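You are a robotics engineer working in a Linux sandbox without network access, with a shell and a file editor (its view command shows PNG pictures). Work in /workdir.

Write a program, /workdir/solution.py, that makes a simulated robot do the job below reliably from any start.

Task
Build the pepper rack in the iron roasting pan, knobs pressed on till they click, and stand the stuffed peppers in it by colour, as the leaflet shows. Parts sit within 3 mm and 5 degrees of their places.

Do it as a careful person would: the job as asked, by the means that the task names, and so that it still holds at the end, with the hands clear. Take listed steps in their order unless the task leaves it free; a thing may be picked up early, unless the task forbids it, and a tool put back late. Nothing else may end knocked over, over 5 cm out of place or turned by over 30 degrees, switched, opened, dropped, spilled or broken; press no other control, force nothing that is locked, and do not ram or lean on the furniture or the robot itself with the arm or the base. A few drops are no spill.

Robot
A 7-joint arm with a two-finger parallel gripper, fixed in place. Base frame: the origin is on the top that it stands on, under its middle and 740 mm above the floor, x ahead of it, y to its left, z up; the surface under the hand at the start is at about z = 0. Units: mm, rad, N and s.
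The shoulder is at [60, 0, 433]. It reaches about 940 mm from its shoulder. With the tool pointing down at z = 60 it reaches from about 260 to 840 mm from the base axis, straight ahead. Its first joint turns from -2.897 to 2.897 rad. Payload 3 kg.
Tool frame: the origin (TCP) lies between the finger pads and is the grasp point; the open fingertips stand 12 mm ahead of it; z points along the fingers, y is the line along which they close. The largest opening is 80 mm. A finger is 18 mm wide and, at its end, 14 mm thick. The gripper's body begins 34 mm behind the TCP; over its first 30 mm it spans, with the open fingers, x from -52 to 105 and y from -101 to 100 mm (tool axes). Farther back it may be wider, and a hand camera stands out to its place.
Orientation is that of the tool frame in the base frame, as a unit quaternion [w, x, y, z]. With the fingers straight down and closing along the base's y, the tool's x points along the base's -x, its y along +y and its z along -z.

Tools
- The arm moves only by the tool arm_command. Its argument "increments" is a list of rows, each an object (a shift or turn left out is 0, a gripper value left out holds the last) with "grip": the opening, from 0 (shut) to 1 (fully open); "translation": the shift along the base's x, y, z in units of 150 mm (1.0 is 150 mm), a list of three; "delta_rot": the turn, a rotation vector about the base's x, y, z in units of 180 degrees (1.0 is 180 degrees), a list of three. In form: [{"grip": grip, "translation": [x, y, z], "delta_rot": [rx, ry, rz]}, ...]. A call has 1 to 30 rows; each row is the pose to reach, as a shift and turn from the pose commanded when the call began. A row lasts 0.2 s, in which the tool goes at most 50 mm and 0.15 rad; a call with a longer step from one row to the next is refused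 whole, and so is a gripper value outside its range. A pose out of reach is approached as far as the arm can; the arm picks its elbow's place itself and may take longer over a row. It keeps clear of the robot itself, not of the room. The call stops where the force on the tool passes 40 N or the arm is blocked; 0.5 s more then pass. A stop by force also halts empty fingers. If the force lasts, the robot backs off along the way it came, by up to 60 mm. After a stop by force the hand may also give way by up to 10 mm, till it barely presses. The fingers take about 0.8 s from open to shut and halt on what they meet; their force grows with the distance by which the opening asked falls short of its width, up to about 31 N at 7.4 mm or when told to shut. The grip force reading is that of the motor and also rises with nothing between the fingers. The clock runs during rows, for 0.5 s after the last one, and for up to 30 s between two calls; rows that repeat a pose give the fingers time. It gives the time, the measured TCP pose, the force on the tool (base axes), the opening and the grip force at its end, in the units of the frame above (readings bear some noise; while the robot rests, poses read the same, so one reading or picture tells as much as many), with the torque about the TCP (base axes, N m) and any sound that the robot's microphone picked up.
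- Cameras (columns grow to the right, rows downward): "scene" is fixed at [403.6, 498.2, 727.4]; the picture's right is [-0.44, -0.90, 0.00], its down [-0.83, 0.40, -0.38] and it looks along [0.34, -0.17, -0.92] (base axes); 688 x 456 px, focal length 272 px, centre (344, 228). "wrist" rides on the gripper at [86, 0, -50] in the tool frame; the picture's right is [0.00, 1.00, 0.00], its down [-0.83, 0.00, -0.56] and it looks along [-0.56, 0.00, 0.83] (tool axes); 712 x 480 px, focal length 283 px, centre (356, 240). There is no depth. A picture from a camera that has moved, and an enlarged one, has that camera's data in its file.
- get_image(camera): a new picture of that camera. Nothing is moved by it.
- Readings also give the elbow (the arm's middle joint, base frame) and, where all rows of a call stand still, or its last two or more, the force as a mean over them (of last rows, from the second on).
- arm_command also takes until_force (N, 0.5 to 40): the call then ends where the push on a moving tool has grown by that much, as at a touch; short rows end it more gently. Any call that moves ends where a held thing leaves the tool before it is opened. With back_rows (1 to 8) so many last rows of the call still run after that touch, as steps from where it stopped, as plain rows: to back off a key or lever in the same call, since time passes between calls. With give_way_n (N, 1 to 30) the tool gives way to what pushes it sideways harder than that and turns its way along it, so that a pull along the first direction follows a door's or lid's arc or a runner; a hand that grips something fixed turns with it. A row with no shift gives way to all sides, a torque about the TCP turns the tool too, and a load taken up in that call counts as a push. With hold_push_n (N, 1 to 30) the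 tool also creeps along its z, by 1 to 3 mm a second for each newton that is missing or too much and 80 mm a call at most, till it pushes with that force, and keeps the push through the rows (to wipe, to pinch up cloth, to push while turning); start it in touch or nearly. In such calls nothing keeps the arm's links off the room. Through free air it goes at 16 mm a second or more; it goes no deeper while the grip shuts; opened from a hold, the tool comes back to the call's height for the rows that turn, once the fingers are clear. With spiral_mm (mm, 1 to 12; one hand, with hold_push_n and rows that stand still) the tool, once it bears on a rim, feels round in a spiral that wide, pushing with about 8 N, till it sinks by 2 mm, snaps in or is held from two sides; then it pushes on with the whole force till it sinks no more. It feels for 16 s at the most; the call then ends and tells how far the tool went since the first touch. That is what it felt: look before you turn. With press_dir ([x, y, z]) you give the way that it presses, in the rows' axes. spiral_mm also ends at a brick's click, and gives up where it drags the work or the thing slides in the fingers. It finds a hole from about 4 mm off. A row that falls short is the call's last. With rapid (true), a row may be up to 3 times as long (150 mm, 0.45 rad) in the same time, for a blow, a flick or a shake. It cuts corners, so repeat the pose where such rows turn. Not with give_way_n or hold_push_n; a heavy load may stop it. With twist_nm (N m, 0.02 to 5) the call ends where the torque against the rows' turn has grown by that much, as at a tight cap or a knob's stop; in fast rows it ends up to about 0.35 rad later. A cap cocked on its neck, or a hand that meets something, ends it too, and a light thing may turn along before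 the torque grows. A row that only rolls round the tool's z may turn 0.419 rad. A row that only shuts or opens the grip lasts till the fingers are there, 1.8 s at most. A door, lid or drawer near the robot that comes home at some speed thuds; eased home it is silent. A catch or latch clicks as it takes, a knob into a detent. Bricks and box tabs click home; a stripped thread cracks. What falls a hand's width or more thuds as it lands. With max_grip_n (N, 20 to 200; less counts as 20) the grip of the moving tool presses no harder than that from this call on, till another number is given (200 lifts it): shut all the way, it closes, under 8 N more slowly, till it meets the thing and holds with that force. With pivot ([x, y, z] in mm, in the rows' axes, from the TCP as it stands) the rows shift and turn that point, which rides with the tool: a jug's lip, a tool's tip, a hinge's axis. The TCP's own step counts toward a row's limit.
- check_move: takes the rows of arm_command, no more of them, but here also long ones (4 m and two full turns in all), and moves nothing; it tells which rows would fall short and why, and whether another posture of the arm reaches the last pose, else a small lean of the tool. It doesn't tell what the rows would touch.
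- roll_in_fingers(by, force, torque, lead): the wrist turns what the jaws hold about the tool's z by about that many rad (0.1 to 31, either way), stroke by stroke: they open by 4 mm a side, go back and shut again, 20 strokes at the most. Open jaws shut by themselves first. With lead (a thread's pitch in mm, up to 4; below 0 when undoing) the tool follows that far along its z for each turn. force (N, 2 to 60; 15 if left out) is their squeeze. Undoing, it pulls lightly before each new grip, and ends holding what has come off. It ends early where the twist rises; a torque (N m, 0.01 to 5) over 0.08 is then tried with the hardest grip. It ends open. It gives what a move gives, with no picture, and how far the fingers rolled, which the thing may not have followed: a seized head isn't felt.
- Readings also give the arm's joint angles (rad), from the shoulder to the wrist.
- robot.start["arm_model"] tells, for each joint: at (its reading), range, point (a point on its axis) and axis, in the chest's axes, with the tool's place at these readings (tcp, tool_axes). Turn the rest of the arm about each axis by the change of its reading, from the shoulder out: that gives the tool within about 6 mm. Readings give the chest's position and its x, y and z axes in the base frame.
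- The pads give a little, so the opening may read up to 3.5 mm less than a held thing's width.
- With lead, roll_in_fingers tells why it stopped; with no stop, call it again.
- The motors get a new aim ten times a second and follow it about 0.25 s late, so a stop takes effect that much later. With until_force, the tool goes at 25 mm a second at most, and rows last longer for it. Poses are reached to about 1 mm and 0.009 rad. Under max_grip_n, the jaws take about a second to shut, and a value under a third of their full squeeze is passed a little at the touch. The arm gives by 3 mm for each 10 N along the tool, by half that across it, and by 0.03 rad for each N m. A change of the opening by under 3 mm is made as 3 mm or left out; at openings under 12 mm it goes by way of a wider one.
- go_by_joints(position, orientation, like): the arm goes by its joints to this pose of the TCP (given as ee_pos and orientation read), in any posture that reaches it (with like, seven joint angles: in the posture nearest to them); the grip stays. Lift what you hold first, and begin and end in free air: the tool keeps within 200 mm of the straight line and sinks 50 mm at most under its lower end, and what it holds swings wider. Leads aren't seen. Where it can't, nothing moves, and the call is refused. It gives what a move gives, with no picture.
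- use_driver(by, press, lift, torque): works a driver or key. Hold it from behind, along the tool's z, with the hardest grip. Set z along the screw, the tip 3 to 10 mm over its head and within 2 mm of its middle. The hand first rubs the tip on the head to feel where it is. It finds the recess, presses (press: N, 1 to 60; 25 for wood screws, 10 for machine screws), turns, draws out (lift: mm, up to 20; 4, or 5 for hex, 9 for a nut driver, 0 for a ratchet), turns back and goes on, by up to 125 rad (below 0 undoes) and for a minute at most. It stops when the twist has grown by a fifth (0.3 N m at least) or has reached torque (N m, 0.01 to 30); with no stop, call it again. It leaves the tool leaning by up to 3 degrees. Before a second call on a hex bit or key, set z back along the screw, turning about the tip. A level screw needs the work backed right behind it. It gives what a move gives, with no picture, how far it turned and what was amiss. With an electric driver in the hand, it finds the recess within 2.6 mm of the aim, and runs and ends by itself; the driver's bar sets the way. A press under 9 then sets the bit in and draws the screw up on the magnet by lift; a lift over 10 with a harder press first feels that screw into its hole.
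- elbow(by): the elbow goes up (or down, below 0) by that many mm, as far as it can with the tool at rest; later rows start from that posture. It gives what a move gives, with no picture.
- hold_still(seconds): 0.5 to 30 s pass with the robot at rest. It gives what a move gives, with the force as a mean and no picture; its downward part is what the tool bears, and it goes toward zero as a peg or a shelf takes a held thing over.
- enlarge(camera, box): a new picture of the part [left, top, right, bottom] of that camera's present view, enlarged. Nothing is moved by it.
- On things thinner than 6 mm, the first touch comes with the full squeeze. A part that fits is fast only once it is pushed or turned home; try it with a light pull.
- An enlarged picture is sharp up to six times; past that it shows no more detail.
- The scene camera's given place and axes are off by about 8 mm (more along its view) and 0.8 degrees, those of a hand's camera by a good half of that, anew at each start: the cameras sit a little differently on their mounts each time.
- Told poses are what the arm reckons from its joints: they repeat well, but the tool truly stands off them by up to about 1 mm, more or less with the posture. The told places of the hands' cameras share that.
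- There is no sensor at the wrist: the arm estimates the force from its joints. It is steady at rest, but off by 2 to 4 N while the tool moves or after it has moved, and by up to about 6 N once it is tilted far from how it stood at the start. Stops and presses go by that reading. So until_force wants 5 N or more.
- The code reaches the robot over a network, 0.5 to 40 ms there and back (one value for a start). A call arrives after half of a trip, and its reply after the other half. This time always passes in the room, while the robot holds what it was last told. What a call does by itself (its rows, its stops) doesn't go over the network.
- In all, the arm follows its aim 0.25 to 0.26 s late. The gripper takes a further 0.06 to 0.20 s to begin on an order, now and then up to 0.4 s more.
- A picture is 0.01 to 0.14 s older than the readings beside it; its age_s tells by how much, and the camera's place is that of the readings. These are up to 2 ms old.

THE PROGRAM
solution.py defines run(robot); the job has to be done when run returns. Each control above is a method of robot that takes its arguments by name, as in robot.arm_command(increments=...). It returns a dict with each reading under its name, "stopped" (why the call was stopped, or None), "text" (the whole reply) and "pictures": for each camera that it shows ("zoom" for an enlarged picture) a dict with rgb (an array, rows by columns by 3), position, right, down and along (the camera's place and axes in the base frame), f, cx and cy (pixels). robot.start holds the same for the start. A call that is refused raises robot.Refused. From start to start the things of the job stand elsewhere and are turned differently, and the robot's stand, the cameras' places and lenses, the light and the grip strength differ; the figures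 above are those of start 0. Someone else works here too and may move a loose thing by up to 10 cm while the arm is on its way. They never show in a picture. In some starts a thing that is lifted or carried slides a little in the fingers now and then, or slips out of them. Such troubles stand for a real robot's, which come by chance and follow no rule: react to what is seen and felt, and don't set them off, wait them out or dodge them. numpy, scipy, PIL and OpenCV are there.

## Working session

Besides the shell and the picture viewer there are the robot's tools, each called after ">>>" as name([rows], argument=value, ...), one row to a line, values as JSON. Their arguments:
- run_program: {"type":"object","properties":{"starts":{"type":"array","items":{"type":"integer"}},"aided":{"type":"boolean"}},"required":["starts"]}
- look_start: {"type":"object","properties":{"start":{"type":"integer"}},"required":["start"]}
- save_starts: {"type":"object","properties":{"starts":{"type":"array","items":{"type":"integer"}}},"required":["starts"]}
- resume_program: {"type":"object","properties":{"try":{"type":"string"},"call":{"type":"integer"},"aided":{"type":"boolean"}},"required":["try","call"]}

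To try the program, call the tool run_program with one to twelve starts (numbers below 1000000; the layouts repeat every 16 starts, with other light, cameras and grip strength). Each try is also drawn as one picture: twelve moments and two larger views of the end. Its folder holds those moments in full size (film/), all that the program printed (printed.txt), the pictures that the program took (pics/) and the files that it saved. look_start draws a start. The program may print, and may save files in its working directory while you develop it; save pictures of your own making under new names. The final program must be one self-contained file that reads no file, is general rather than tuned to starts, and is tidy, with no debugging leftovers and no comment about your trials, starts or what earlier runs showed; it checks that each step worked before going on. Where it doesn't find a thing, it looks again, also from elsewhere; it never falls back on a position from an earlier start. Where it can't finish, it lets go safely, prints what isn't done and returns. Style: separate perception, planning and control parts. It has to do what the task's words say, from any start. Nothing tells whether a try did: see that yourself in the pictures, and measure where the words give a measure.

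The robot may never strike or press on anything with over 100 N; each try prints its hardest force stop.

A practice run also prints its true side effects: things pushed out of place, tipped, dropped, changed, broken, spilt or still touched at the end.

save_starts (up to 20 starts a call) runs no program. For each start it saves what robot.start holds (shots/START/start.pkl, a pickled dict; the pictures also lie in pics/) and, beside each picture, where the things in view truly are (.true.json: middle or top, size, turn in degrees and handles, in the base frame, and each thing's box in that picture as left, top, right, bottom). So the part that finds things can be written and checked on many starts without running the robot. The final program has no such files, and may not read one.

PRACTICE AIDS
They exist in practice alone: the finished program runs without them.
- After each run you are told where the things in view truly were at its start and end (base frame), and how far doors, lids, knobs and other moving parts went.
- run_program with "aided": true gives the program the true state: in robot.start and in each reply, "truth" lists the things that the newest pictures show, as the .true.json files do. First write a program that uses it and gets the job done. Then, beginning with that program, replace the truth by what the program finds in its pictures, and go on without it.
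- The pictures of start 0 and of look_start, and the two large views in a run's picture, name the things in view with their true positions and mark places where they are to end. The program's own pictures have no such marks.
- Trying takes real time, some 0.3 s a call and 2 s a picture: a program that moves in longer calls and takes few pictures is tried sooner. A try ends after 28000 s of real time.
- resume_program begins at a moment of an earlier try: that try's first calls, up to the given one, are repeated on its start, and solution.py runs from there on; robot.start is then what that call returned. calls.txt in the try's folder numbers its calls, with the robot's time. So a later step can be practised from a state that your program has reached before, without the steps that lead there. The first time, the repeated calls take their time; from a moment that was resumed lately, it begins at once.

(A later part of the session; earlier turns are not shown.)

```bash
cd /workdir; wc -l src/*.py; cat mk.sh; cat src/00_head.py src/10_geometry.py src/20_things.py
```

```text
   25 src/00_head.py
  141 src/10_geometry.py
  459 src/20_things.py
  343 src/30_perception.py
  297 src/40_planning.py
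  206 src/50_control.py
  443 src/60_job.py
 1914 total
#!/bin/bash
cd /workdir; cat src/*.py "$@" > solution.py; python -m py_compile solution.py && wc -l solution.py
"""Build the pepper rack in the roasting pan and stand the stuffed peppers in it.

The leaflet's steps: two legs into the pan's slots, the holed plate onto their pins, a knob pressed
onto each pin, then the yellow peppers into the middle row, the green ones into the inner holes of
the outer rows and the red ones into the corners.

Units are mm, rad and N. A pose is a 4x4 matrix, in the base frame unless it is said otherwise.
Parts of the program: geometry, the things of the job, perception, planning, control, the job.
"""
import copy
from collections import Counter
from dataclasses import dataclass, field
from itertools import chain, islice

import cv2
import numpy as np
from scipy import ndimage
from scipy.optimize import least_squares, linear_sum_assignment
from scipy.spatial.transform import Rotation


class Setback(Exception):
    """A step did not work out; it may be tried again after a fresh look."""


# ======================================================================================= geometry

inverse = np.linalg.inv
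norm = np.linalg.norm
POINTING_DOWN = np.diag([-1.0, 1.0, -1.0])


def frame(position=(0, 0, 0), turn=(0, 0, 0)):
    """The pose with this origin and rotation vector."""
    pose = np.eye(4)
    pose[:3, :3] = Rotation.from_rotvec(turn).as_matrix()
    pose[:3, 3] = position
    return pose


def level(x=0.0, y=0.0, z=0.0, yaw=0.0):
    """An upright pose."""
    return frame((x, y, z), (0, 0, yaw))


def raised(pose, height):
    return level(z=height) @ pose


def turn_about(height, turn):
    """A turn about a point of the z axis."""
    return frame((0, 0, height), turn) @ level(z=-height)


def transform(pose, points):
    """Points (M, 3) under one pose, or under each of a stack of poses."""
    moved = np.asarray(points, float) @ np.swapaxes(pose[..., :3, :3], -1, -2)
    return moved + (pose[:3, 3] if pose.ndim == 2 else pose[:, None, :3, 3])


def turn_between(start, end):
    """The rotation vector that takes one pose's axes to another's."""
    return Rotation.from_matrix(end[..., :3, :3] @ np.swapaxes(start[..., :3, :3], -1, -2)).as_rotvec()


def yaw_of(pose):
    return np.arctan2(pose[1, 0], pose[0, 0])


def tilt_of(pose):
    return np.arccos(np.clip(pose[2, 2], -1, 1))


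def tool_pose(position, heading, lean=0.0, roll=0.0):
    """A tool pose, or a stack of them. The hand camera looks towards the heading, and a lean
    below zero raises it."""
    angles = np.stack(np.broadcast_arrays(heading, roll, np.negative(lean)), -1)
    pose = np.zeros(angles.shape[:-1] + (4, 4))
    pose[..., :3, :3] = Rotation.from_euler("ZXY", angles).as_matrix() @ POINTING_DOWN
    pose[..., :3, 3] = position
    pose[..., 3, 3] = 1
    return pose


def tool_angles(pose):
    """Heading, lean and roll of a tool pose, or of a stack of them."""
    return (np.arctan2(-pose[..., 0, 1], pose[..., 1, 1]), np.arctan2(-pose[..., 2, 0], -pose[..., 2, 2]),
            np.arcsin(np.clip(pose[..., 2, 1], -1, 1)))


def wrap(angle, middle=0.0):
    return (angle - middle + np.pi) % (2 * np.pi) - np.pi + middle


def grid(centre, radius, step):
    """The points of a square grid that lie within a circle."""
    ticks = np.arange(-(radius // step), radius // step + 1) * step
    offsets = np.stack(np.meshgrid(ticks, ticks), -1).reshape(-1, 2)
    return offsets[norm(offsets, axis=1) <= radius] + np.asarray(centre[:2])


def outline(half_x, half_y, corner, z):
    """The vertices of a level rounded rectangle, counter-clockwise."""
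    angles = np.linspace(0, 2 * np.pi, 48, endpoint=False) + np.pi / 48
    rays = np.stack([np.cos(angles), np.sin(angles)], 1)
    points = np.sign(rays) * [half_x - corner, half_y - corner] + corner * rays
    return np.c_[points, np.full(len(points), z)]


def circle(radius, z, centre=(0, 0)):
    return outline(radius, radius, radius, z) + [centre[0], centre[1], 0]


def along(loop, count, measure=None):
    """Evenly spaced points on a closed polygon, with their unit tangents. The spacing is taken on
    `measure`, the same polygon in other coordinates, where that is given."""
    measure = loop if measure is None else measure
    lengths = norm(np.roll(measure, -1, 0) - measure, axis=1) + 1e-9
    ends = np.cumsum(lengths)
    stations = (np.arange(count) + 0.5) * ends[-1] / count
    side = np.searchsorted(ends, stations)
    steps = (np.roll(loop, -1, 0) - loop)[side]
    points = loop[side] + steps * (1 - (ends[side] - stations) / lengths[side])[:, None]
    return points, steps / (norm(steps, axis=1, keepdims=True) + 1e-9)


def turned_body(profile):
    """Surface points of a round body from its (height, radius) profile."""
    return np.concatenate([circle(radius, height) for height, radius in profile])


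class Block:
    """A box with rounded upright edges: the stand-in for a solid in tests of clearance."""

    def __init__(self, xs, ys, zs, corner=0.0, pose=np.eye(4)):
        spans = np.sort([xs, ys, zs], axis=1)
        self.half = (spans[:, 1] - spans[:, 0]) / 2
        self.pose = pose @ frame(spans.mean(1))
        self.corner = corner

    def under(self, pose):
        block = copy.copy(self)
        block.pose = pose @ self.pose
        return block

    def distance(self, points):
        local = np.abs((points - self.pose[:3, 3]) @ self.pose[:3, :3]) - self.half
        x, y = local[..., 0] + self.corner, local[..., 1] + self.corner
        side = np.hypot(np.maximum(x, 0), np.maximum(y, 0)) + np.minimum(np.maximum(x, y), 0) - self.corner
        end = local[..., 2]
        return np.hypot(np.maximum(side, 0), np.maximum(end, 0)) + np.minimum(np.maximum(side, end), 0)

    def surface(self, spacing):
        ticks = [np.linspace(-half, half, int(np.ceil(2 * half / spacing)) + 1) for half in self.half]
        points = np.stack(np.meshgrid(*ticks), -1).reshape(-1, 3)
        points = points[np.isclose(np.abs(points), self.half).any(1)]
        core = np.clip(points[:, :2], self.corner - self.half[:2], self.half[:2] - self.corner)
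        beyond = points[:, :2] - core
        points[:, :2] = core + beyond * np.minimum(1, self.corner / (norm(beyond, axis=1, keepdims=True) + 1e-9))
        return transform(self.pose, points)


def post(radius, zs, x=0.0, y=0.0):
    return Block((x - radius, x + radius), (y - radius, y + radius), zs, corner=radius)


# ========================================================================== the things of the job

PAN_FLOOR, PAN_TOP, PLATE_TOP, PIN_X = 5.0, 20.0, 2.7, 114.0
BOARD_TOP, HOLDER_HEIGHT = 8.0, 14.0
RACK_HEIGHT = PAN_FLOOR + 40.0
HOLES = {"yellow": [(-50, 0), (0, 0), (50, 0)],
         "green": [(x, y) for x in (-25, 25) for y in (-44, 44)],
         "red": [(x, y) for x in (-75, 75) for y in (-44, 44)]}
ALL_HOLES = [hole for holes in HOLES.values() for hole in holes]
PEPPER_PROFILE = [(0, 4), (5, 6.3), (10, 8), (20, 10.6), (30, 12.2), (40, 13.3), (50, 14), (60, 14.2),
                  (64, 14), (67, 13), (69, 10.5), (70, 8)]
KNOB_CAP = [(19.5, 13), (21, 14), (27.3, 14), (29, 13.6), (30.4, 12.6), (31.5, 11.2), (32.2, 9.5), (32.4, 8)]
KNOB_STEM = [(0, 11.9), (19.5, 11.9)]
LOOSE_PLAY = (2, 0.7, 2, 0, 0.12, 0)

# Cues weigh the logarithms of red, green and blue so that a thing scores higher than what is beside it.
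BRIGHT, DARK, STEEL, BLUE = (0.2, 0.3, 0.5), (-0.33, -0.33, -0.33), (-0.7, 0, 1), (0, 0, 1)
REDDISH = (1, -1.5, 0.5)
SKIN_CUES = {"yellow": (0, 1, -1), "red": (1, -1, 0), "green": (-0.75, 1, -0.25)}


class Rim:
    """Sharp edges of a flat face, as level loops in the frame `face` that have the material on their left.
    Edges that run along x get `crowding` times their share of the points."""

    def __init__(self, loops, count, cue, face=np.eye(4), sunk=False, crowding=1):
        samples = [along(loop, count, loop * (crowding, 1, 1)) for loop in loops]
        points, tangents = map(np.concatenate, zip(*samples))
        self.points, self.tangents, self.normal = transform(face, points), tangents @ face[:3, :3].T, face[:3, 2]
        self.cue, self.sunk = cue, sunk

    def trace(self, pose, view):
        """Points and tangents of the edges that show. A hole's far rim merges with its wall."""
        sight = transform(inverse(pose), view.eye) - self.points
        shown = sight @ self.normal > 0.25 * norm(sight, axis=1)
        if self.sunk:
            shown &= (sight * np.cross(self.tangents, self.normal)).sum(1) < 0.1 * sight @ self.normal
        return self.points[shown], self.tangents[shown]


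class Silhouette:
    """The outline of a thing made of convex pieces, each given by its surface points."""

    def __init__(self, pieces, count, cue=None):
        self.pieces, self.count, self.cue = pieces, count, cue

    def trace(self, pose, view):
        pixels = [view.project(transform(pose, piece)).astype(np.float32) for piece in self.pieces]
        corners = [cv2.convexHull(uv, clockwise=True, returnPoints=False)[:, 0] for uv in pixels]
        traced = []
        for own, piece in enumerate(self.pieces):
            points, tangents = along(piece[corners[own]], self.count, pixels[own][corners[own]])
            outer = np.ones(len(points), bool)
            for other in set(range(len(self.pieces))) - {own}:
                polygon = pixels[other][corners[other]]
                outer &= [cv2.pointPolygonTest(polygon, tuple(uv), True) < -1
                          for uv in view.project(transform(pose, points)).tolist()]
            traced.append((points[outer], tangents[outer]))
        return tuple(map(np.concatenate, zip(*traced)))


class Probes:
    """Pairs of spots, one on a thing and one beside it, by whose contrast it is searched for."""

    def __init__(self, loops, count, gap, cue, scale=0.25, face=np.eye(4)):
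        points, tangents = map(np.concatenate, zip(*[along(loop, count) for loop in loops]))
        outward = np.cross(tangents, (0, 0, 1))
        self.spots = np.stack([transform(face, points + side * gap * outward) for side in (-1, 1)])
        self.gap, self.cue, self.scale = gap, cue, scale


@dataclass(eq=False)
class Fallen:
    """How a part that has fallen is searched for and taken: its probes, the turns (degrees, about x and y)
    and heights of its middle that are tried, the moves that leave it looking much the same, its grasps,
    and its pose when it lies on a level top with its weight over the origin."""
    probes: Probes
    tips: list
    heights: range
    lookalikes: list
    grasps: list
    lying: np.ndarray = None


@dataclass(eq=False)
class Grasp:
    """A way to hold a part: the tool's pose in the part's frame, and the fingers' opening before it is taken,
    on it and to let it go. `play` is how far it may shift and turn between the pads. To ease the hand's lean,
    it may be let go at a slant and some height, from where it tips into place."""
    tool: np.ndarray
    opening: float
    width: float
    release: float
    cost: float
    play: tuple
    slant: np.ndarray = None
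    lift: float = 0.0

    def placings(self, poses, tool):
        """The poses of the tool, which is at `tool` in the part's frame, that leave the part at these poses."""
        return raised(poses @ (tool if self.slant is None else self.slant @ tool), self.lift)


@dataclass(eq=False)
class Kind:
    """What is known of one kind of thing. Its frame is upright, with the origin at its foot."""
    name: str
    blocks: list
    pieces: list
    edges: list
    probes: Probes
    rest_height: float = 0.0
    least_merit: float = 0.5
    round: bool = False
    hides_its_edges: bool = False
    all_edges: list = field(default_factory=list)
    fallen: Fallen = None
    grasps: list = field(default_factory=list)
    holder: list = field(default_factory=list)
    hover: float = 70.0
    lead: float = 28.0
    squeeze: float = 200.0
    push: float = 10.0
    home_gap: float = 11.0

    @property
    def turns(self):
        """The turns about its upright axis that leave it as it is."""
        return np.array([level(yaw=yaw) for yaw in np.arange(0, 2 * np.pi - 0.01, np.pi / 12 if self.round else np.pi)])

    @property
    def middle(self):
        heights = np.concatenate(self.pieces)[:, 2]
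        return np.array([0, 0, (heights.min() + heights.max()) / 2])


def box_corners(xs, ys, zs):
    return np.array([(x, y, z) for x in xs for y in ys for z in zs], float)


def grasps_at(point, headings, leans, openings, cost=0.0, play=(0.15, 0.15, 1, 0, 0, 0), face=np.eye(4)):
    """Grasps about one point, from above a face; the more the hand leans, the more it costs."""
    return [Grasp(face @ tool_pose(point, np.radians(heading), np.radians(lean)), *openings, cost + abs(lean) / 25, play)
            for heading in headings for lean in leans]


def side_grasps(height, leans, overlap, openings, cost=0.0, play=LOOSE_PLAY, slant=0, lift=0.0):
    """Grasps on a point of a part's axis, with the fingertips `overlap` beyond it."""
    return [Grasp(tool_pose((0, 0, height), 0, np.radians(lean)) @ level(z=overlap - 12), *openings,
                  cost + (abs(lean) - slant) / 40, play,
                  turn_about(17, (0, np.radians(slant) * np.sign(lean), 0)) if slant else None, lift)
            for lean in leans]


def both_ways(angles):
    return [side * angle for side in (-1, 1) for angle in angles]


def flank(height):
    """A frame on a part's axis whose z points out of the part's side."""
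    return frame((0, 0, height), (0, np.pi / 2, 0))


def end_for_end(height):
    return turn_about(height, (np.pi, 0, 0))


def lying(tilt, balance, height):
    """The pose of a part that is tilted (degrees), with a point of its axis at some height over the origin."""
    return frame((0, 0, height), (0, np.radians(tilt), 0)) @ level(z=-balance)


def hole_loops(z):
    return [circle(15.85, z, hole)[::-1] for hole in ALL_HOLES]


def make_pan():
    wall = np.concatenate([outline(134, 79, 11.5, 0), outline(135, 80, 12.4, 16.3), outline(134, 79, 11.4, 18.7),
                           outline(131.8, 76.8, 9.2, 20)])
    blocks = [Block((-135, 135), (-80, 80), (0, PAN_FLOOR), corner=12)]
    for side in (-1, 1):
        blocks += [Block((-135, 135), (72 * side, 80 * side), (0, 20)),
                   Block((104 * side, 135 * side), (-80, 80), (0, 20))]
    return Kind("pan", blocks, [wall], [Silhouette([wall], 160, DARK)],
                Probes([outline(135, 80, 12, 17)], 48, 10, DARK), least_merit=0.3)


def make_leaflet():
    """An A3 card that leans back on a prop; the origin is the middle of its lower edge. The wall is
    behind it, askew by up to ten degrees."""
    slope = frame(turn=(np.radians(60), 0, 0))
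    sheet = outline(210, 148.5, 0.5, 0) + (0, 152.5, 0)
    blocks = [Block((-214, 214), (0, 305), (-25, 3), pose=slope), Block((-214, 214), (120, 200), (0, 200)),
              Block((-214, 214), (45, 120), (0, 75))]
    blocks += [Block((0, 900 * side), (0, 600), (0, 900), pose=level(y=185, yaw=-side * np.radians(10)))
               for side in (-1, 1)]
    return Kind("leaflet", blocks, [transform(slope, sheet)], [Rim([sheet], 140, BRIGHT, slope)],
                Probes([sheet], 48, 18, BRIGHT, face=slope), least_merit=0.3)


def make_leg():
    body = box_corners((-4, 4), (-55, 55), (0, 40))
    pin = turned_body([(40, 4), (55, 4), (60, 1.7)])
    top, side = outline(3.45, 54.4, 0.1, 40), outline(19.4, 54.4, 0.1, 4)
    sides = [flank(20), level(yaw=np.pi) @ flank(20)]
    all_edges = [Rim([top], 70, None, face, crowding=5) for face in (np.eye(4), end_for_end(20))]
    all_edges += [Rim([side], 90, None, face) for face in sides] + [Silhouette([pin], 44), Rim([circle(1.7, 60)], 14, None)]

    openings, flat, spinning = (28, 8, 24), (0, 0.15, 1, 0, 0, 0.01), (0, 0.15, 1, 0, 0, 0.08)
    grasps = []
    for point, cost in (((0, 0, 35), 0.0), ((0, 0, 43), 0.8), ((0, -25, 36), 1.5), ((0, 25, 36), 1.5)):
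        grasps += grasps_at(point, [90], (0, -15, -30, -42, 15), openings, cost, flat)
    grasps += grasps_at((0, 0, 54), range(0, 180, 15), [0], openings, 3.0, spinning)
    grasps += grasps_at((0, 0, 56), range(0, 180, 15), [-15, -30], openings, 3.0, spinning)

    swinging = (2, 0.7, 2, 0, 0.12, 0.06)
    rescuing = side_grasps(53, [*range(-98, -49, 8), 42, 50, 58], 7, (18, 8, 18), 0.0, swinging)
    for overlap, cost in ((4, 2.0), (2.5, 5.0)):
        rescuing += side_grasps(51.5, range(-114, -65, 8), overlap, (18, 8, 18), cost, swinging)
    for shift in (-38, -20, 20, 38):
        for height, leans, cost in ((9, [0], 0.0), (11.5, (0, -15, 15), 1.0), (13, (-30, -42, 25), 1.0)):
            rescuing += grasps_at((0, shift, height), (-90, 90), leans, (49, 40, 49), cost + abs(shift) / 20,
                                  LOOSE_PLAY, sides[0])
    fallen = Fallen(Probes([side], 32, 6, STEEL, 0.15, sides[0]), [(0, 65), (0, 90), (0, 115)], range(4, 50, 10),
                    [end_for_end(20)], grasps + rescuing, lying(90, 20.5, 4))
    return Kind("leg", [Block((-4, 4), (-55, 55), (0, 40)), post(4, (40, 60))], [body, pin],
                [Rim([top], 160, STEEL, crowding=3)], Probes([top], 32, 3.6, STEEL, 0.15), rest_height=BOARD_TOP,
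                hides_its_edges=True, all_edges=all_edges, fallen=fallen, grasps=grasps,
                holder=[Block((-10, 10), (-62, 62), (-BOARD_TOP, HOLDER_HEIGHT))])


def make_plate():
    spans = [((-128, 128), (-68, 68), (0, PLATE_TOP))]
    spans += [((-128, 128), (65 * side, 68 * side), (0, 13)) for side in (-1, 1)]
    wide, narrow, play = (80, 68.5, 80), (35, 18.5, 33), (0.5, 0.5, 2, 0.01, 0.02, 0.02)
    grasps = []
    for height, lean, cost in ((3, 0, 0.0), (4, -10, 1.0), (8, 0, 6.0), (12.2, 0, 8.0)):
        grasps += grasps_at((0, 0, height), [90], [lean], wide, cost, play)
    for shift in (-25, 25):
        grasps += grasps_at((shift, 0, 4), [90], (0, -10, -18), narrow, 2.5, play)
    probes = Probes(hole_loops(PLATE_TOP), 5, 7, BLUE)
    fallen = Fallen(probes, [(0, 0), (14, 0), (-14, 0), (0, 10), (0, -10)], range(7, 75, 11), [], grasps)
    return Kind("plate", [Block(*span) for span in spans], [box_corners(*span) for span in spans],
                [Rim(hole_loops(PLATE_TOP), 32, BLUE, sunk=True)], probes, rest_height=22.0, hides_its_edges=True,
                all_edges=[Rim(hole_loops(PLATE_TOP), 48, None, sunk=True)], fallen=fallen, grasps=grasps,
                holder=[Block((95 * side, 108 * side), (-76, 76), (-22, 0)) for side in (-1, 1)], hover=65.0)


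def make_knob():
    pieces = [turned_body(KNOB_CAP), turned_body(KNOB_STEM)]
    bore = Rim([circle(4.2, 0)[::-1]], 24, BRIGHT, end_for_end(0))
    grasps = grasps_at((0, 0, 25), [0], (0, -12, -24, -36), (46, 27, 40))
    rescuing = grasps_at((0, 0, 4), (-90, 90), [0], (44, 32, 42), 2.0, LOOSE_PLAY, flank(16))
    for slant in (0, 20):
        rescuing += side_grasps(24, both_ways(range(36, 110, 12)), 7, (40, 27, 38), slant / 20, slant=slant)
        rescuing += side_grasps(8, both_ways(range(126, 180, 12)), 8, (38, 24, 36), slant / 20, slant=slant)
    turns = [(turn, 0, 0) for turn in np.arange(1, 8) * np.pi / 4] + [(0, np.pi / 2, 0), (0, -np.pi / 2, 0)]
    fallen = Fallen(Probes([circle(15, 0)], 12, 7, REDDISH, 0.15, flank(16)), [(0, 90)],
                    range(14, 90, 10), [turn_about(16, turn) for turn in turns], grasps + rescuing, lying(84, 17, 13.6))
    return Kind("knob", [post(14, (19, 32)), post(12, (0, 19))], pieces, [Silhouette(pieces, 60)],
                Probes([circle(14.5, 27)], 12, 6.5, REDDISH, 0.15), rest_height=BOARD_TOP, round=True,
                all_edges=[Silhouette(pieces, 70), bore], fallen=fallen, grasps=grasps)


def make_pepper():
    body, filling = turned_body(PEPPER_PROFILE), circle(8.3, 68.8)
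    section = [(height, side * radius, 0) for side in (-1, 1) for height, radius in PEPPER_PROFILE[::-side]]
    openings = (39, 27, 34)
    grasps = grasps_at((0, 0, 62), [0], (0, -12, -24, -32), openings)
    grasps += grasps_at((0, 0, 66), [0], (0, -12, -24, -32), openings, cost=1.0)
    grasps += grasps_at((0, 0, 70), [0], (-36, -41), openings, cost=2.5)
    rescuing = grasps_at((0, 0, 4), (-90, 90), [0], (80, 69, 78), 4.0, LOOSE_PLAY, flank(35))
    rescuing += side_grasps(56, both_ways(range(36, 122, 12)), 7, openings)
    rescuing += side_grasps(56, both_ways(range(48, 110, 12)), 7, openings, 1.5, slant=28, lift=20.0)
    fallen = Fallen(Probes([np.array(section, float)], 20, 6, None, 0.25, frame(turn=(0, -np.pi / 2, 0))),
                    [(0, 20), (0, 55), (0, 85)], range(12, 95, 10), [end_for_end(38)], grasps + rescuing, lying(86, 45, 13.8))
    return Kind("pepper", [post(14.3, (40, 66)), post(12, (66, 70)), post(13, (20, 40)), post(10, (0, 20))], [body],
                [Rim([filling], 40, BLUE)], Probes([filling], 12, 3.2, BLUE, 0.5), rest_height=5.0, least_merit=0.3,
                round=True, all_edges=[Silhouette([body], 140), Rim([filling], 60, BLUE)], fallen=fallen, grasps=grasps,
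                holder=[post(42, (-5, 30))], hover=85.0, lead=52.0, squeeze=20.0, push=6.0, home_gap=22.0)


PAN, LEAFLET, LEG, PLATE, KNOB, PEPPER = (make() for make in (make_pan, make_leaflet, make_leg, make_plate,
                                                              make_knob, make_pepper))
RACK_HOLES = Rim(hole_loops(RACK_HEIGHT + PLATE_TOP), 32, BLUE, sunk=True)

# The leaflet's steps: the kind of part, its colour, and its seats in the pan's frame.
STEPS = [(LEG, None, [level(x, 0, PAN_FLOOR) for x in (-PIN_X, PIN_X)]),
         (PLATE, None, [level(0, 0, RACK_HEIGHT)]),
         (KNOB, None, [level(x, 0, RACK_HEIGHT + 3) for x in (-PIN_X, PIN_X)])]
STEPS += [(PEPPER, colour, [level(x, y, PAN_FLOOR) for x, y in holes]) for colour, holes in HOLES.items()]

# The parts board, seen from under the plate's middle with the legs towards -y.
BOARD = Block((-140, 140), (-215, 85), (-BOARD_TOP, 0))

# The table, and the robot's own platform, column and pole.
STAND = [Block((-195, 149), (-131, 222), (0, 102)), post(82, (0, 420), x=60), post(45, (0, 900), x=-150, y=170)]
STAND_PIECES = [box_corners((-195, 149), (-131, 222), (67, 102)), turned_body([(100, 80), (240, 80)]) + (60, 0, 0)]
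TABLE = Block((-2000, 2000), (-2000, 2000), (-200, 0))


def finger_spans(opening):
    """The pads and shanks of the fingers in the tool's frame."""
    spans = []
    for side in (-1, 1):
        face = side * opening / 2
        spans += [((-9, 9), (face, face + side * 14.5), (-8, 12)),
                  ((-9, 9), (face + side * 4, face + side * 18), (-13, -8)),
                  ((-9, 9), (face + side * 6, face + side * 22), (-19, -13)),
                  ((-10, 10), (face + side * 6, face + side * 27), (-36, -19))]
    return spans


HAND = [Block((-22, 22), (-101, 101), (-50, -35), corner=15), Block((-30, 30), (-101, 101), (-100, -50), corner=20),
        Block((-52, -20), (-20, 20), (-88, -43.5)),
        Block((-16, 16), (-17, 17), (-32, -3), pose=frame((86, 0, -50), (0, np.radians(-34), 0))),
        Block((20, 100), (-10, 10), (-110, -70)), post(48, (-250, -100))]


@dataclass(eq=False)
class Thing:
    kind: Kind
    pose: np.ndarray
    colour: str = None

    @property
    def name(self):
        return f"{self.colour} {self.kind.name}" if self.colour else self.kind.name

    @property
    def middle(self):
        return transform(self.pose, self.kind.middle)

    @property
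    def upright(self):
        return tilt_of(self.pose) < 0.01

    def blocks(self):
        return [block.under(self.pose) for block in self.kind.blocks]

    def pieces(self):
        return [transform(self.pose, piece) for piece in self.kind.pieces]


@dataclass(eq=False)
class Spot:
    """A place for a part: a pose in the frame of the thing that it belongs to, else in the base frame."""
    kind: Kind
    offset: np.ndarray
    owner: Thing = None
    colour: str = None

    @property
    def pose(self):
        return self.offset if self.owner is None else self.owner.pose @ self.offset

    @property
    def poses(self):
        return self.pose @ self.kind.turns

    def bears(self, part, above=4.0):
        """Tells whether a part stands on this spot, or up to some height above it."""
        x, y, z = (part.pose - self.pose)[:3, 3]
        turned = min(norm(turn_between(pose, part.pose)) for pose in self.poses)
        return part.kind is self.kind and np.hypot(x, y) < 3.5 and -4 < z < above and turned < (0.2 if self.kind.round else 0.08)


@dataclass(eq=False)
class Hold:
    """A part in the fingers, with its pose in the tool's frame as it was taken and as it is now."""
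    part: Thing
    grasp: Grasp
    taken: np.ndarray

    def __post_init__(self):
        self.pose = self.taken

    def points(self):
        return np.concatenate([block.under(self.pose).surface(8) for block in self.part.kind.blocks])


class World:
    """Where the program believes that things are."""

    def __init__(self):
        self.forget()

    def forget(self):
        self.pan = None
        self.leaflet = None
        self.steps = []
        self.built = {}
        self.loose = []
        self.lost = []
        self.hold = None
        self.board = None
        self.holders = []
        self.homes = []

    def set_pan(self, pan):
        self.pan = pan
        self.steps = [[Spot(kind, seat, pan, colour) for seat in seats] for kind, colour, seats in STEPS]

    def set_board(self, plate, leg):
        far_side = transform(inverse(plate.pose), leg.middle)[1] > 0
        self.board = level(*plate.pose[:2, 3], BOARD_TOP, yaw_of(plate.pose) + np.pi * far_side)
        self.holders.append(BOARD.under(self.board))

    def open_seats(self):
        """The empty seats of the first step that isn't done."""
        return next(filter(None, ([seat for seat in step if seat not in self.built] for step in self.steps)), [])

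    def things(self, *left_out):
        known = [self.pan, self.leaflet, *self.loose, *self.built.values()]
        return [thing for thing in known if thing is not None and thing not in left_out]

    def obstacles(self, *left_out):
        return [TABLE] + STAND + self.holders + [block for thing in self.things(*left_out) for block in thing.blocks()]

    def screens(self, *left_out):
        """The convex pieces that may hide things from a camera."""
        return STAND_PIECES + [piece for thing in self.things(*left_out) for piece in thing.pieces()]

    def supply(self, kind, colour=None):
        return [part for part in self.loose if part.kind is kind and colour in (None, part.colour)]

    def add(self, part):
        """Take note of a part that stands as it was laid out, and of what holds it."""
        self.loose.append(part)
        self.homes.append(Spot(part.kind, part.pose))
        self.holders += [block.under(part.pose) for block in part.kind.holder]

    def regain(self, part, pose):
        """A lost part has been found. It may stand in a seat, but a knob there has yet to be pressed."""
        self.lost.remove(part)
        part.pose = pose
        for seat in (seat for step in self.steps for seat in step if seat not in self.built):
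            if seat.bears(part) and seat.colour == part.colour and part.kind is not KNOB:
                self.built[seat], part.pose = part, seat.pose
                return
        self.loose.append(part)

    def lose(self, part):
        """A part is not where it was believed to be. Its pose stays, as the place to search round."""
        self.loose = [other for other in self.loose if other is not part]
        self.built = {seat: other for seat, other in self.built.items() if other is not part}
        self.lost.append(part)

    def move(self, thing, pose):
        thing.pose = pose
        if thing is self.pan:
            for seat, part in self.built.items():
                part.pose = seat.pose

    def edges_of(self, thing):
        """A thing's edges; the plate's holes count among the pan's once the plate is on."""
        racked = thing is self.pan and any(seat.kind is PLATE for seat in self.built)
        return thing.kind.edges + [RACK_HOLES] * racked
```

```bash
cd /workdir; cat src/30_perception.py
```

```text
# ===================================================================================== perception

# How far a fitted pose may go from its first guess: shifts along and turns about three axes.
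SLIDING = (20, 20, 0, 0, 0, 0.2)
SHIFTING = (20, 20, 0, 0, 0, 0)
NUDGED = (1, 1, 0, 0, 0, 0.02)
TUMBLING = (20, 20, 20, 0.4, 0.4, 0.4)
MOUNT_ERROR = (4, 4, 8, 0.015, 0.015, 0.015)
FIXED = (0, 0, 0, 0, 0, 0)
SKIN_SHADES = {"yellow": (-0.1, -0.25, -1.2), "red": (-0.35, -1.6, -1.5), "green": (-1.4, -1.05, -1.6), None: (0, 0, 0)}


def camera_pose(picture):
    """The told pose of a picture's camera: x right, y down, z along its view."""
    axes = np.array([picture["right"], picture["down"], picture["along"]], float).T
    return frame(picture["position"], Rotation.from_matrix(axes).as_rotvec())


class Camera:
    def __init__(self, mount):
        self.mount = mount


class View:
    """A picture, with the pose of its camera's carrier and a mask of the parts that can be used."""

    def __init__(self, picture, camera, carrier):
        self.rgb = np.asarray(picture["rgb"], np.uint8)
        self.focal, self.centre = picture["f"], np.array([picture["cx"], picture["cy"]]) - 0.5
        self.camera, self.carrier = camera, carrier
        self.mask = np.zeros(self.rgb.shape[:2], np.uint8)
        self.mask[3:-3, 3:-3] = 1

    @property
    def pose(self):
        return self.carrier @ self.camera.mount

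    @property
    def eye(self):
        return self.pose[:3, 3]

    def remounted(self, mount_error):
        view = copy.copy(self)
        view.camera = Camera(self.camera.mount @ mount_error)
        return view

    def project(self, points, mount_error=np.eye(4)):
        local = transform(inverse(self.pose @ mount_error), points)
        return self.centre + self.focal * local[..., :2] / np.maximum(local[..., 2:], 5)

    def scale_at(self, point):
        """Pixels per mm."""
        return self.focal / max(transform(inverse(self.pose), point)[2], 20)

    def without(self, pieces, above=-np.inf):
        """This view, less what these convex pieces hide of things at or below a height."""
        view = copy.copy(self)
        view.mask = self.mask.copy()
        for piece in pieces:
            if piece[:, 2].max() > above + 2 and (transform(inverse(self.pose), piece)[:, 2] > 5).any():
                pixels = np.clip(self.project(np.maximum(piece, (-np.inf, -np.inf, above))), -2e4, 2e4)
                polygon = cv2.convexHull(pixels.astype(np.int32))
                cv2.fillConvexPoly(view.mask, polygon, 0)
                cv2.polylines(view.mask, [polygon], True, 0, 7)
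        return view

    def lookup(self, image, pixels):
        height, width = self.mask.shape
        return image[np.clip(pixels[..., 1] + 0.5, 0, height - 1).astype(int),
                     np.clip(pixels[..., 0] + 0.5, 0, width - 1).astype(int)]

    def shows(self, points):
        return self.lookup(self.mask, self.project(points)) > 0

    def tone(self, cue):
        """The cue's value in each pixel, or NaN where the view can't be used."""
        tone = np.log(cv2.GaussianBlur(self.rgb.astype(np.float32), (0, 0), 0.7) + 10) @ np.float32(cue)
        return np.where(self.mask > 0, tone, np.float32(np.nan))


@dataclass
class Fit:
    """A fitted pose, the share of the edge points in view that bear it out, the count of those that do so
    strongly less a share of the others, and how far (mm) they leave it free to shift."""
    pose: np.ndarray
    support: float
    evidence: float
    doubt: float
    mount_error: np.ndarray


def match_edge(edge, pose, view, screens, reach):
    """Look across a modelled edge, up to `reach` mm, for the step in the picture that it belongs to.
    Gives the model's points in view, the pixels found for them (NaN: none), the edge's normals and the
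    strengths of the steps."""
    points, tangents = edge.trace(pose, view)
    placed = transform(pose, points)
    shown = view.without(screens, placed[:, 2].mean()).shows(placed) if len(points) else []
    if not np.any(shown):
        return np.zeros((0, 3)), np.zeros((0, 2)), np.zeros((0, 2)), np.zeros(0)
    points, tangents, placed = points[shown], tangents[shown], placed[shown]
    pixels = view.project(placed)
    direction = view.project(transform(pose, points + 0.05 * tangents)) - pixels
    direction /= norm(direction, axis=1, keepdims=True) + 1e-12
    normals = direction[:, ::-1] * (-1, 1)

    span = max(2.0, reach * view.scale_at(placed.mean(0)))
    steps = np.arange(-span - 3, span + 3.01, 0.5)
    profiles = 0
    for aside in (-1, 0, 1):
        spots = np.float32(pixels[:, None] + steps[:, None] * normals[:, None] + aside * direction[:, None])
        profiles += (cv2.remap(view.rgb, spots, None, cv2.INTER_CUBIC, borderMode=cv2.BORDER_REPLICATE) / 255) ** 2.2 / 3
    slopes = ndimage.gaussian_filter1d(profiles, 1.8, axis=1, order=1)
    slopes /= ndimage.gaussian_filter1d(profiles, 8, axis=1) + 0.004
    response = norm(slopes, axis=2) / 1.7 if edge.cue is None else -slopes @ edge.cue
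    peaks = (response >= np.roll(response, 1, 1)) & (response > np.roll(response, -1, 1)) & (np.abs(steps) <= span)
    merit = np.where(peaks & (response > 0.012), response * np.exp(-0.5 * (steps / span) ** 2), 0)
    best = np.clip(merit.argmax(1), 1, len(steps) - 2)
    offsets = np.where(merit.max(1) > 0, steps[best], np.nan)

    # The dividing by brightness pulls a peak to its dark side; the plain slope tells where the step is.
    rows = np.arange(len(points))[:, None]
    plain = ndimage.gaussian_filter1d(profiles, 1.8, axis=1, order=1)
    plain = np.einsum("psc,pc->ps", plain, slopes[rows[:, 0], best])
    near = np.clip(best[:, None] + np.arange(-3, 4), 1, len(steps) - 2)
    top = near[rows[:, 0], plain[rows, near].argmax(1)]
    before, at, after = plain[rows, top[:, None] + (-1, 0, 1)].T
    offsets += steps[top] - steps[best] + np.clip(0.25 * (before - after) / np.minimum(before - 2 * at + after, -1e-12), -0.5, 0.5)
    return points, pixels + offsets[:, None] * normals, normals, merit.max(1)


def fit(edges, guess, views, screens=(), freedom=SLIDING, slack=4.0, pivot=None, mount_freedom=FIXED):
    """Move a pose till its edges lie on those in the views. It shifts along and turns about the axes
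    of `pivot` (upright through its origin by default), and may be `slack` mm off at first."""
    pivot = level(*guess[:3, 3]) if pivot is None else pivot
    spread = np.r_[freedom, mount_freedom].astype(float)
    free = spread > 0

    def poses(values):
        change = np.zeros(12)
        change[free] = values * spread[free]
        return pivot @ frame(change[:3], change[3:6]) @ inverse(pivot) @ guess, frame(change[6:9], change[9:])

    def misses(values, matches):
        pose, mount_error = poses(values)
        return [((view.project(transform(pose, points), mount_error) - found) * normals).sum(1)
                for view, (points, found, normals, _) in matches]

    def residuals(values, matches):
        return np.r_[np.nan_to_num(np.concatenate(misses(values, matches))), 0.5 * values]

    values = np.zeros(free.sum())
    rounds = [slack] + [reach for reach in (8, 4, 2, 1) if reach < slack] + [1]
    for reach in rounds:
        pose, mount_error = poses(values)
        matches = [(view, match_edge(edge, pose, view.remounted(mount_error), screens, reach))
                   for view in views for edge in edges]
        scale = np.mean([view.scale_at(pose[:3, 3]) for view in views])
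        solution = least_squares(residuals, values, args=(matches,), loss="cauchy",
                                 f_scale=max(0.5, reach * scale / 4), max_nfev=12)
        values = solution.x
    pose, mount_error = poses(values)
    close = np.concatenate([np.abs(miss) < max(1.0, 0.5 * view.scale_at(pose[:3, 3]))
                            for miss, (view, _) in zip(misses(values, matches), matches)])
    slopes = solution.jac[:len(close)][close]
    deviations = np.sqrt(np.diag(inverse(slopes.T @ slopes + np.eye(len(values))))) * spread[free]
    strengths = np.concatenate([match[-1] for _, match in matches])
    evidence = (close * np.minimum(1, strengths / 0.06) - 0.3).sum()
    return Fit(pose, close.mean() if len(close) else 0.0, evidence, deviations.max(), mount_error)


def tones_for(probes, views, screens, pose):
    """Each view with its picture of the probes' cue, less what is hidden at the probes' height."""
    height = transform(pose, probes.spots[0])[:, 2].mean()
    return [(view, view.without(screens, height).tone(probes.cue)) for view in views]


def contrast(probes, tones, pose, shifts, stride=1, caution=0.25):
    """How well the probes tell a thing from its surroundings (up to 1), for each level shift of a pose.
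    With more caution, a thing that is only partly in view scores less."""
    spots = transform(pose, probes.spots[:, ::stride].reshape(-1, 3))
    total, count = 0.0, caution * len(spots) / 2
    for view, tone in tones:
        to_camera = inverse(view.pose)
        local = np.float32(transform(to_camera, spots)) + np.float32(shifts @ to_camera[:3, :2].T)[:, None]
        pixels = np.float32(view.centre) + view.focal * local[..., :2] / np.maximum(local[..., 2:], 5)
        on, beside = np.split(view.lookup(tone, pixels), 2, axis=1)
        votes = np.tanh((on - beside) / probes.scale)
        total, count = total + np.nansum(votes, axis=1), count + np.isfinite(votes).sum(1)
    return total / count


def search(probes, views, screens, stance, centres, yaws, count=1, apart=20.0):
    """The best few (score, pose) among a stance turned to each yaw and shifted to each centre."""
    height = transform(stance, probes.spots[0])[:, 2].mean()
    tones = tones_for(probes, views, screens, stance)
    shown = [view.shows(np.c_[centres, np.full(len(centres), height)]) for view in views]
    centres = centres[np.flatnonzero(np.any(shown, axis=0))]
    if not len(centres):
        return []
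    candidates = []
    for yaw in yaws:
        turned = level(yaw=yaw) @ stance
        rough = contrast(probes, tones, turned, centres, stride=max(1, probes.spots.shape[1] // 7))
        likely = centres[np.argsort(-rough)[:max(100, len(centres) // 40)]]
        candidates.append(np.c_[contrast(probes, tones, turned, likely), likely, np.full(len(likely), yaw)])
    candidates, best = np.concatenate(candidates), []
    while len(candidates) and len(best) < count:
        score, x, y, yaw = candidates[candidates[:, 0].argmax()]
        best.append((score, level(x, y, 0, yaw) @ stance))
        candidates = candidates[norm(candidates[:, 1:3] - (x, y), axis=1) > apart]
    return best


def colour_at(views, points):
    """The median logarithms of red, green and blue at these points."""
    samples = np.concatenate([view.lookup(view.rgb, view.project(points))[view.shows(points)] for view in views])
    return np.median(np.log(samples + 10.0), axis=0) if len(samples) else np.zeros(3)


def pepper_colour(views, pose):
    """The skin's colour, judged against the pepper's own pale filling; None if it isn't a pepper's."""
    skin, filling = (colour_at(views, transform(pose, circle(radius, 68))) for radius in (11.5, 4))
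    distances = {name: norm(skin - filling - shade) for name, shade in SKIN_SHADES.items()}
    name = min(distances, key=distances.get)
    return name if distances[name] < 0.9 else None


def locate(thing, views, world, slack=4.0, mount_freedom=FIXED):
    """Fit a standing thing near where it is believed to be. Gives the fit and how clearly (up to 1) the
    views show the thing there."""
    kind, screens = thing.kind, world.screens(thing)
    result = fit(world.edges_of(thing), thing.pose, views, screens + thing.pieces() * kind.hides_its_edges,
                 SHIFTING if kind.round else SLIDING, slack, mount_freedom=mount_freedom)
    tones = tones_for(kind.probes, [view.remounted(result.mount_error) for view in views], screens, result.pose)
    return result, contrast(kind.probes, tones, result.pose, np.zeros((1, 2)), caution=0.1)[0]


def recognise(thing, views, world, slack=4.0):
    """The thing's pose, if the views plainly show it near where it is believed to be."""
    if not thing.upright:
        result = fit(thing.kind.all_edges, thing.pose, views, world.screens(thing), NUDGED, slack)
        return result.pose if result.support > 0.5 else None
    result, clearness = locate(thing, views, world, slack)
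    plain = result.support > 0.65 and result.doubt < 0.5 and (clearness > 0.3 or result.support > 0.9 or thing is world.pan)
    if plain and (thing.kind is not PEPPER or pepper_colour(views, result.pose) == thing.colour):
        return result.pose
    return None


def find(kind, views, world, centre, radius, count=1, mount_freedom=FIXED):
    """Up to `count` standing things of a kind within a circle, the clearest first, each with its fit."""
    gap, size = kind.probes.gap, norm(kind.probes.spots[0, :, :2], axis=1).max()
    # Half a turn is enough: the other half looks the same, or has the leaflet facing away from the robot.
    yaws = [0.0] if kind.round else np.arctan2(centre[1], centre[0]) - np.arange(0, np.pi, 1.2 * gap / size)
    centres = grid(centre, radius, 0.8 * gap)
    for block in STAND + [block for thing in world.things() for block in thing.blocks()]:
        height = np.clip(block.pose[2, 3], kind.rest_height + 2, kind.rest_height + 2 * kind.middle[2])
        centres = centres[block.distance(np.c_[centres, np.full(len(centres), height)]) > 0]
    rated = []
    for score, pose in search(kind.probes, views, world.screens(), level(z=kind.rest_height), centres, yaws, 2 * count + 2):
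        if score > 0.3:
            result, clearness = locate(Thing(kind, pose), views, world, 1.2 * gap, mount_freedom)
            rated.append((clearness * result.support, Thing(kind, result.pose), result))
    found = []
    for merit, thing, result in sorted(rated, key=lambda entry: -entry[0]):
        if kind is PEPPER:
            thing.colour = pepper_colour(views, thing.pose)
        if merit > kind.least_merit and (kind is not PEPPER or thing.colour) \
                and all(block.distance(thing.middle) > 10 for other, _ in found for block in other.blocks()):
            found.append((thing, result))
    return found[:count]


def tidied(kind, pose):
    """A fitted pose, set upright if it is so within the fit's error. A round part that isn't gets a level y axis."""
    pieces = np.concatenate(kind.pieces) - kind.middle
    yaw = np.arctan2(pose[1, 2], pose[0, 2]) if kind.round else yaw_of(pose)
    tilt = tilt_of(pose) if tilt_of(pose) * norm(pieces, axis=1).max() > 4 else 0.0
    if tilt and not kind.round:
        return pose
    return level(*transform(pose, kind.middle), yaw) @ frame(turn=(0, tilt, 0)) @ frame(-kind.middle)


def fallen_probes(part):
    probes = copy.copy(part.kind.fallen.probes)
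    probes.cue = probes.cue or SKIN_CUES[part.colour]
    return probes


def refit(part, views, world, slack):
    """Fit a part that may lie in any way, from its believed pose and from those that look like it.
    Gives the fit and how clearly (up to 1) the views show the part there."""
    kind, screens = part.kind, world.screens(part)
    freedom = np.multiply(TUMBLING, (1, 1, 1, 1, 1, not kind.round))
    fits = [fit(kind.all_edges, pose, views, screens, freedom, slack, pose @ frame(kind.middle))
            for pose in [part.pose] + [part.pose @ move for move in kind.fallen.lookalikes]]
    result = max(fits, key=lambda result: result.evidence)
    if kind.round and tilt_of(result.pose) < 0.5:
        standing = level(*transform(result.pose, kind.middle)) @ frame(-kind.middle)
        upright = fit(kind.all_edges, standing, views, screens, (20, 20, 20, 0, 0, 0), 2.0)
        result = upright if upright.evidence > 0.9 * result.evidence else result
    result.pose = tidied(kind, result.pose)
    probes, pose = fallen_probes(part), result.pose
    if kind is KNOB:
        pose = frame(transform(pose, kind.middle), (0, np.pi / 2, 0)) @ frame(-kind.middle)
    elif tilt_of(pose) < 0.3:
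        probes = kind.probes
    return result, contrast(probes, tones_for(probes, views, screens, pose), pose, np.zeros((1, 2)))[0]


def find_fallen(part, views, world, centre, radius, ceiling):
    """The likeliest poses, in order, of a part that may lie in any way within a circle and below a ceiling."""
    kind, screens, probes = part.kind, world.screens(part), fallen_probes(part)
    size = norm(probes.spots[0] - kind.middle, axis=1).max()
    yaws = [0.0] if kind is KNOB else np.arange(0, 2 * np.pi if kind is PEPPER else np.pi, 1.4 * probes.gap / size)
    centres = grid(centre, radius, 0.9 * probes.gap)
    candidates = []
    for tip in kind.fallen.tips:
        for height in kind.fallen.heights:
            stance = frame((0, 0, height), np.radians([*tip, 0])) @ frame(-kind.middle)
            if height < ceiling and transform(stance, np.concatenate(kind.pieces))[:, 2].min() > -8:
                candidates += search(probes, views, screens, stance, centres, yaws, 3)
    rated, tried = [], [other.middle for other in world.things() if other.kind is kind]
    known = len(tried)
    for score, pose in sorted(candidates, key=lambda candidate: -candidate[0]):
        guess = Thing(kind, pose, part.colour)
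        if score > 0.3 and len(tried) < known + 6 and all(norm(guess.middle - other) > 12 for other in tried):
            tried.append(guess.middle)
            result, clearness = refit(guess, views, world, 1.3 * probes.gap)
            rated.append((clearness * result.support, result.pose))
    return [pose for merit, pose in sorted(rated, key=lambda entry: -entry[0]) if merit > 0.2]


def fit_in_hand(hold, view):
    """Fit a held part, which may have slid down between the pads, to a view from the hand."""
    tool = view.carrier
    pivot = level(*tool[:3, 3], tool_angles(tool)[0])
    fits = {drop: fit(hold.part.kind.all_edges, raised(tool @ hold.taken, -drop), [view], (), hold.grasp.play, 2.5, pivot)
            for drop in (0, 3, 6, 9)}
    return fits[max(fits, key=lambda drop: fits[drop].evidence * (1 - 0.012 * drop))]
```

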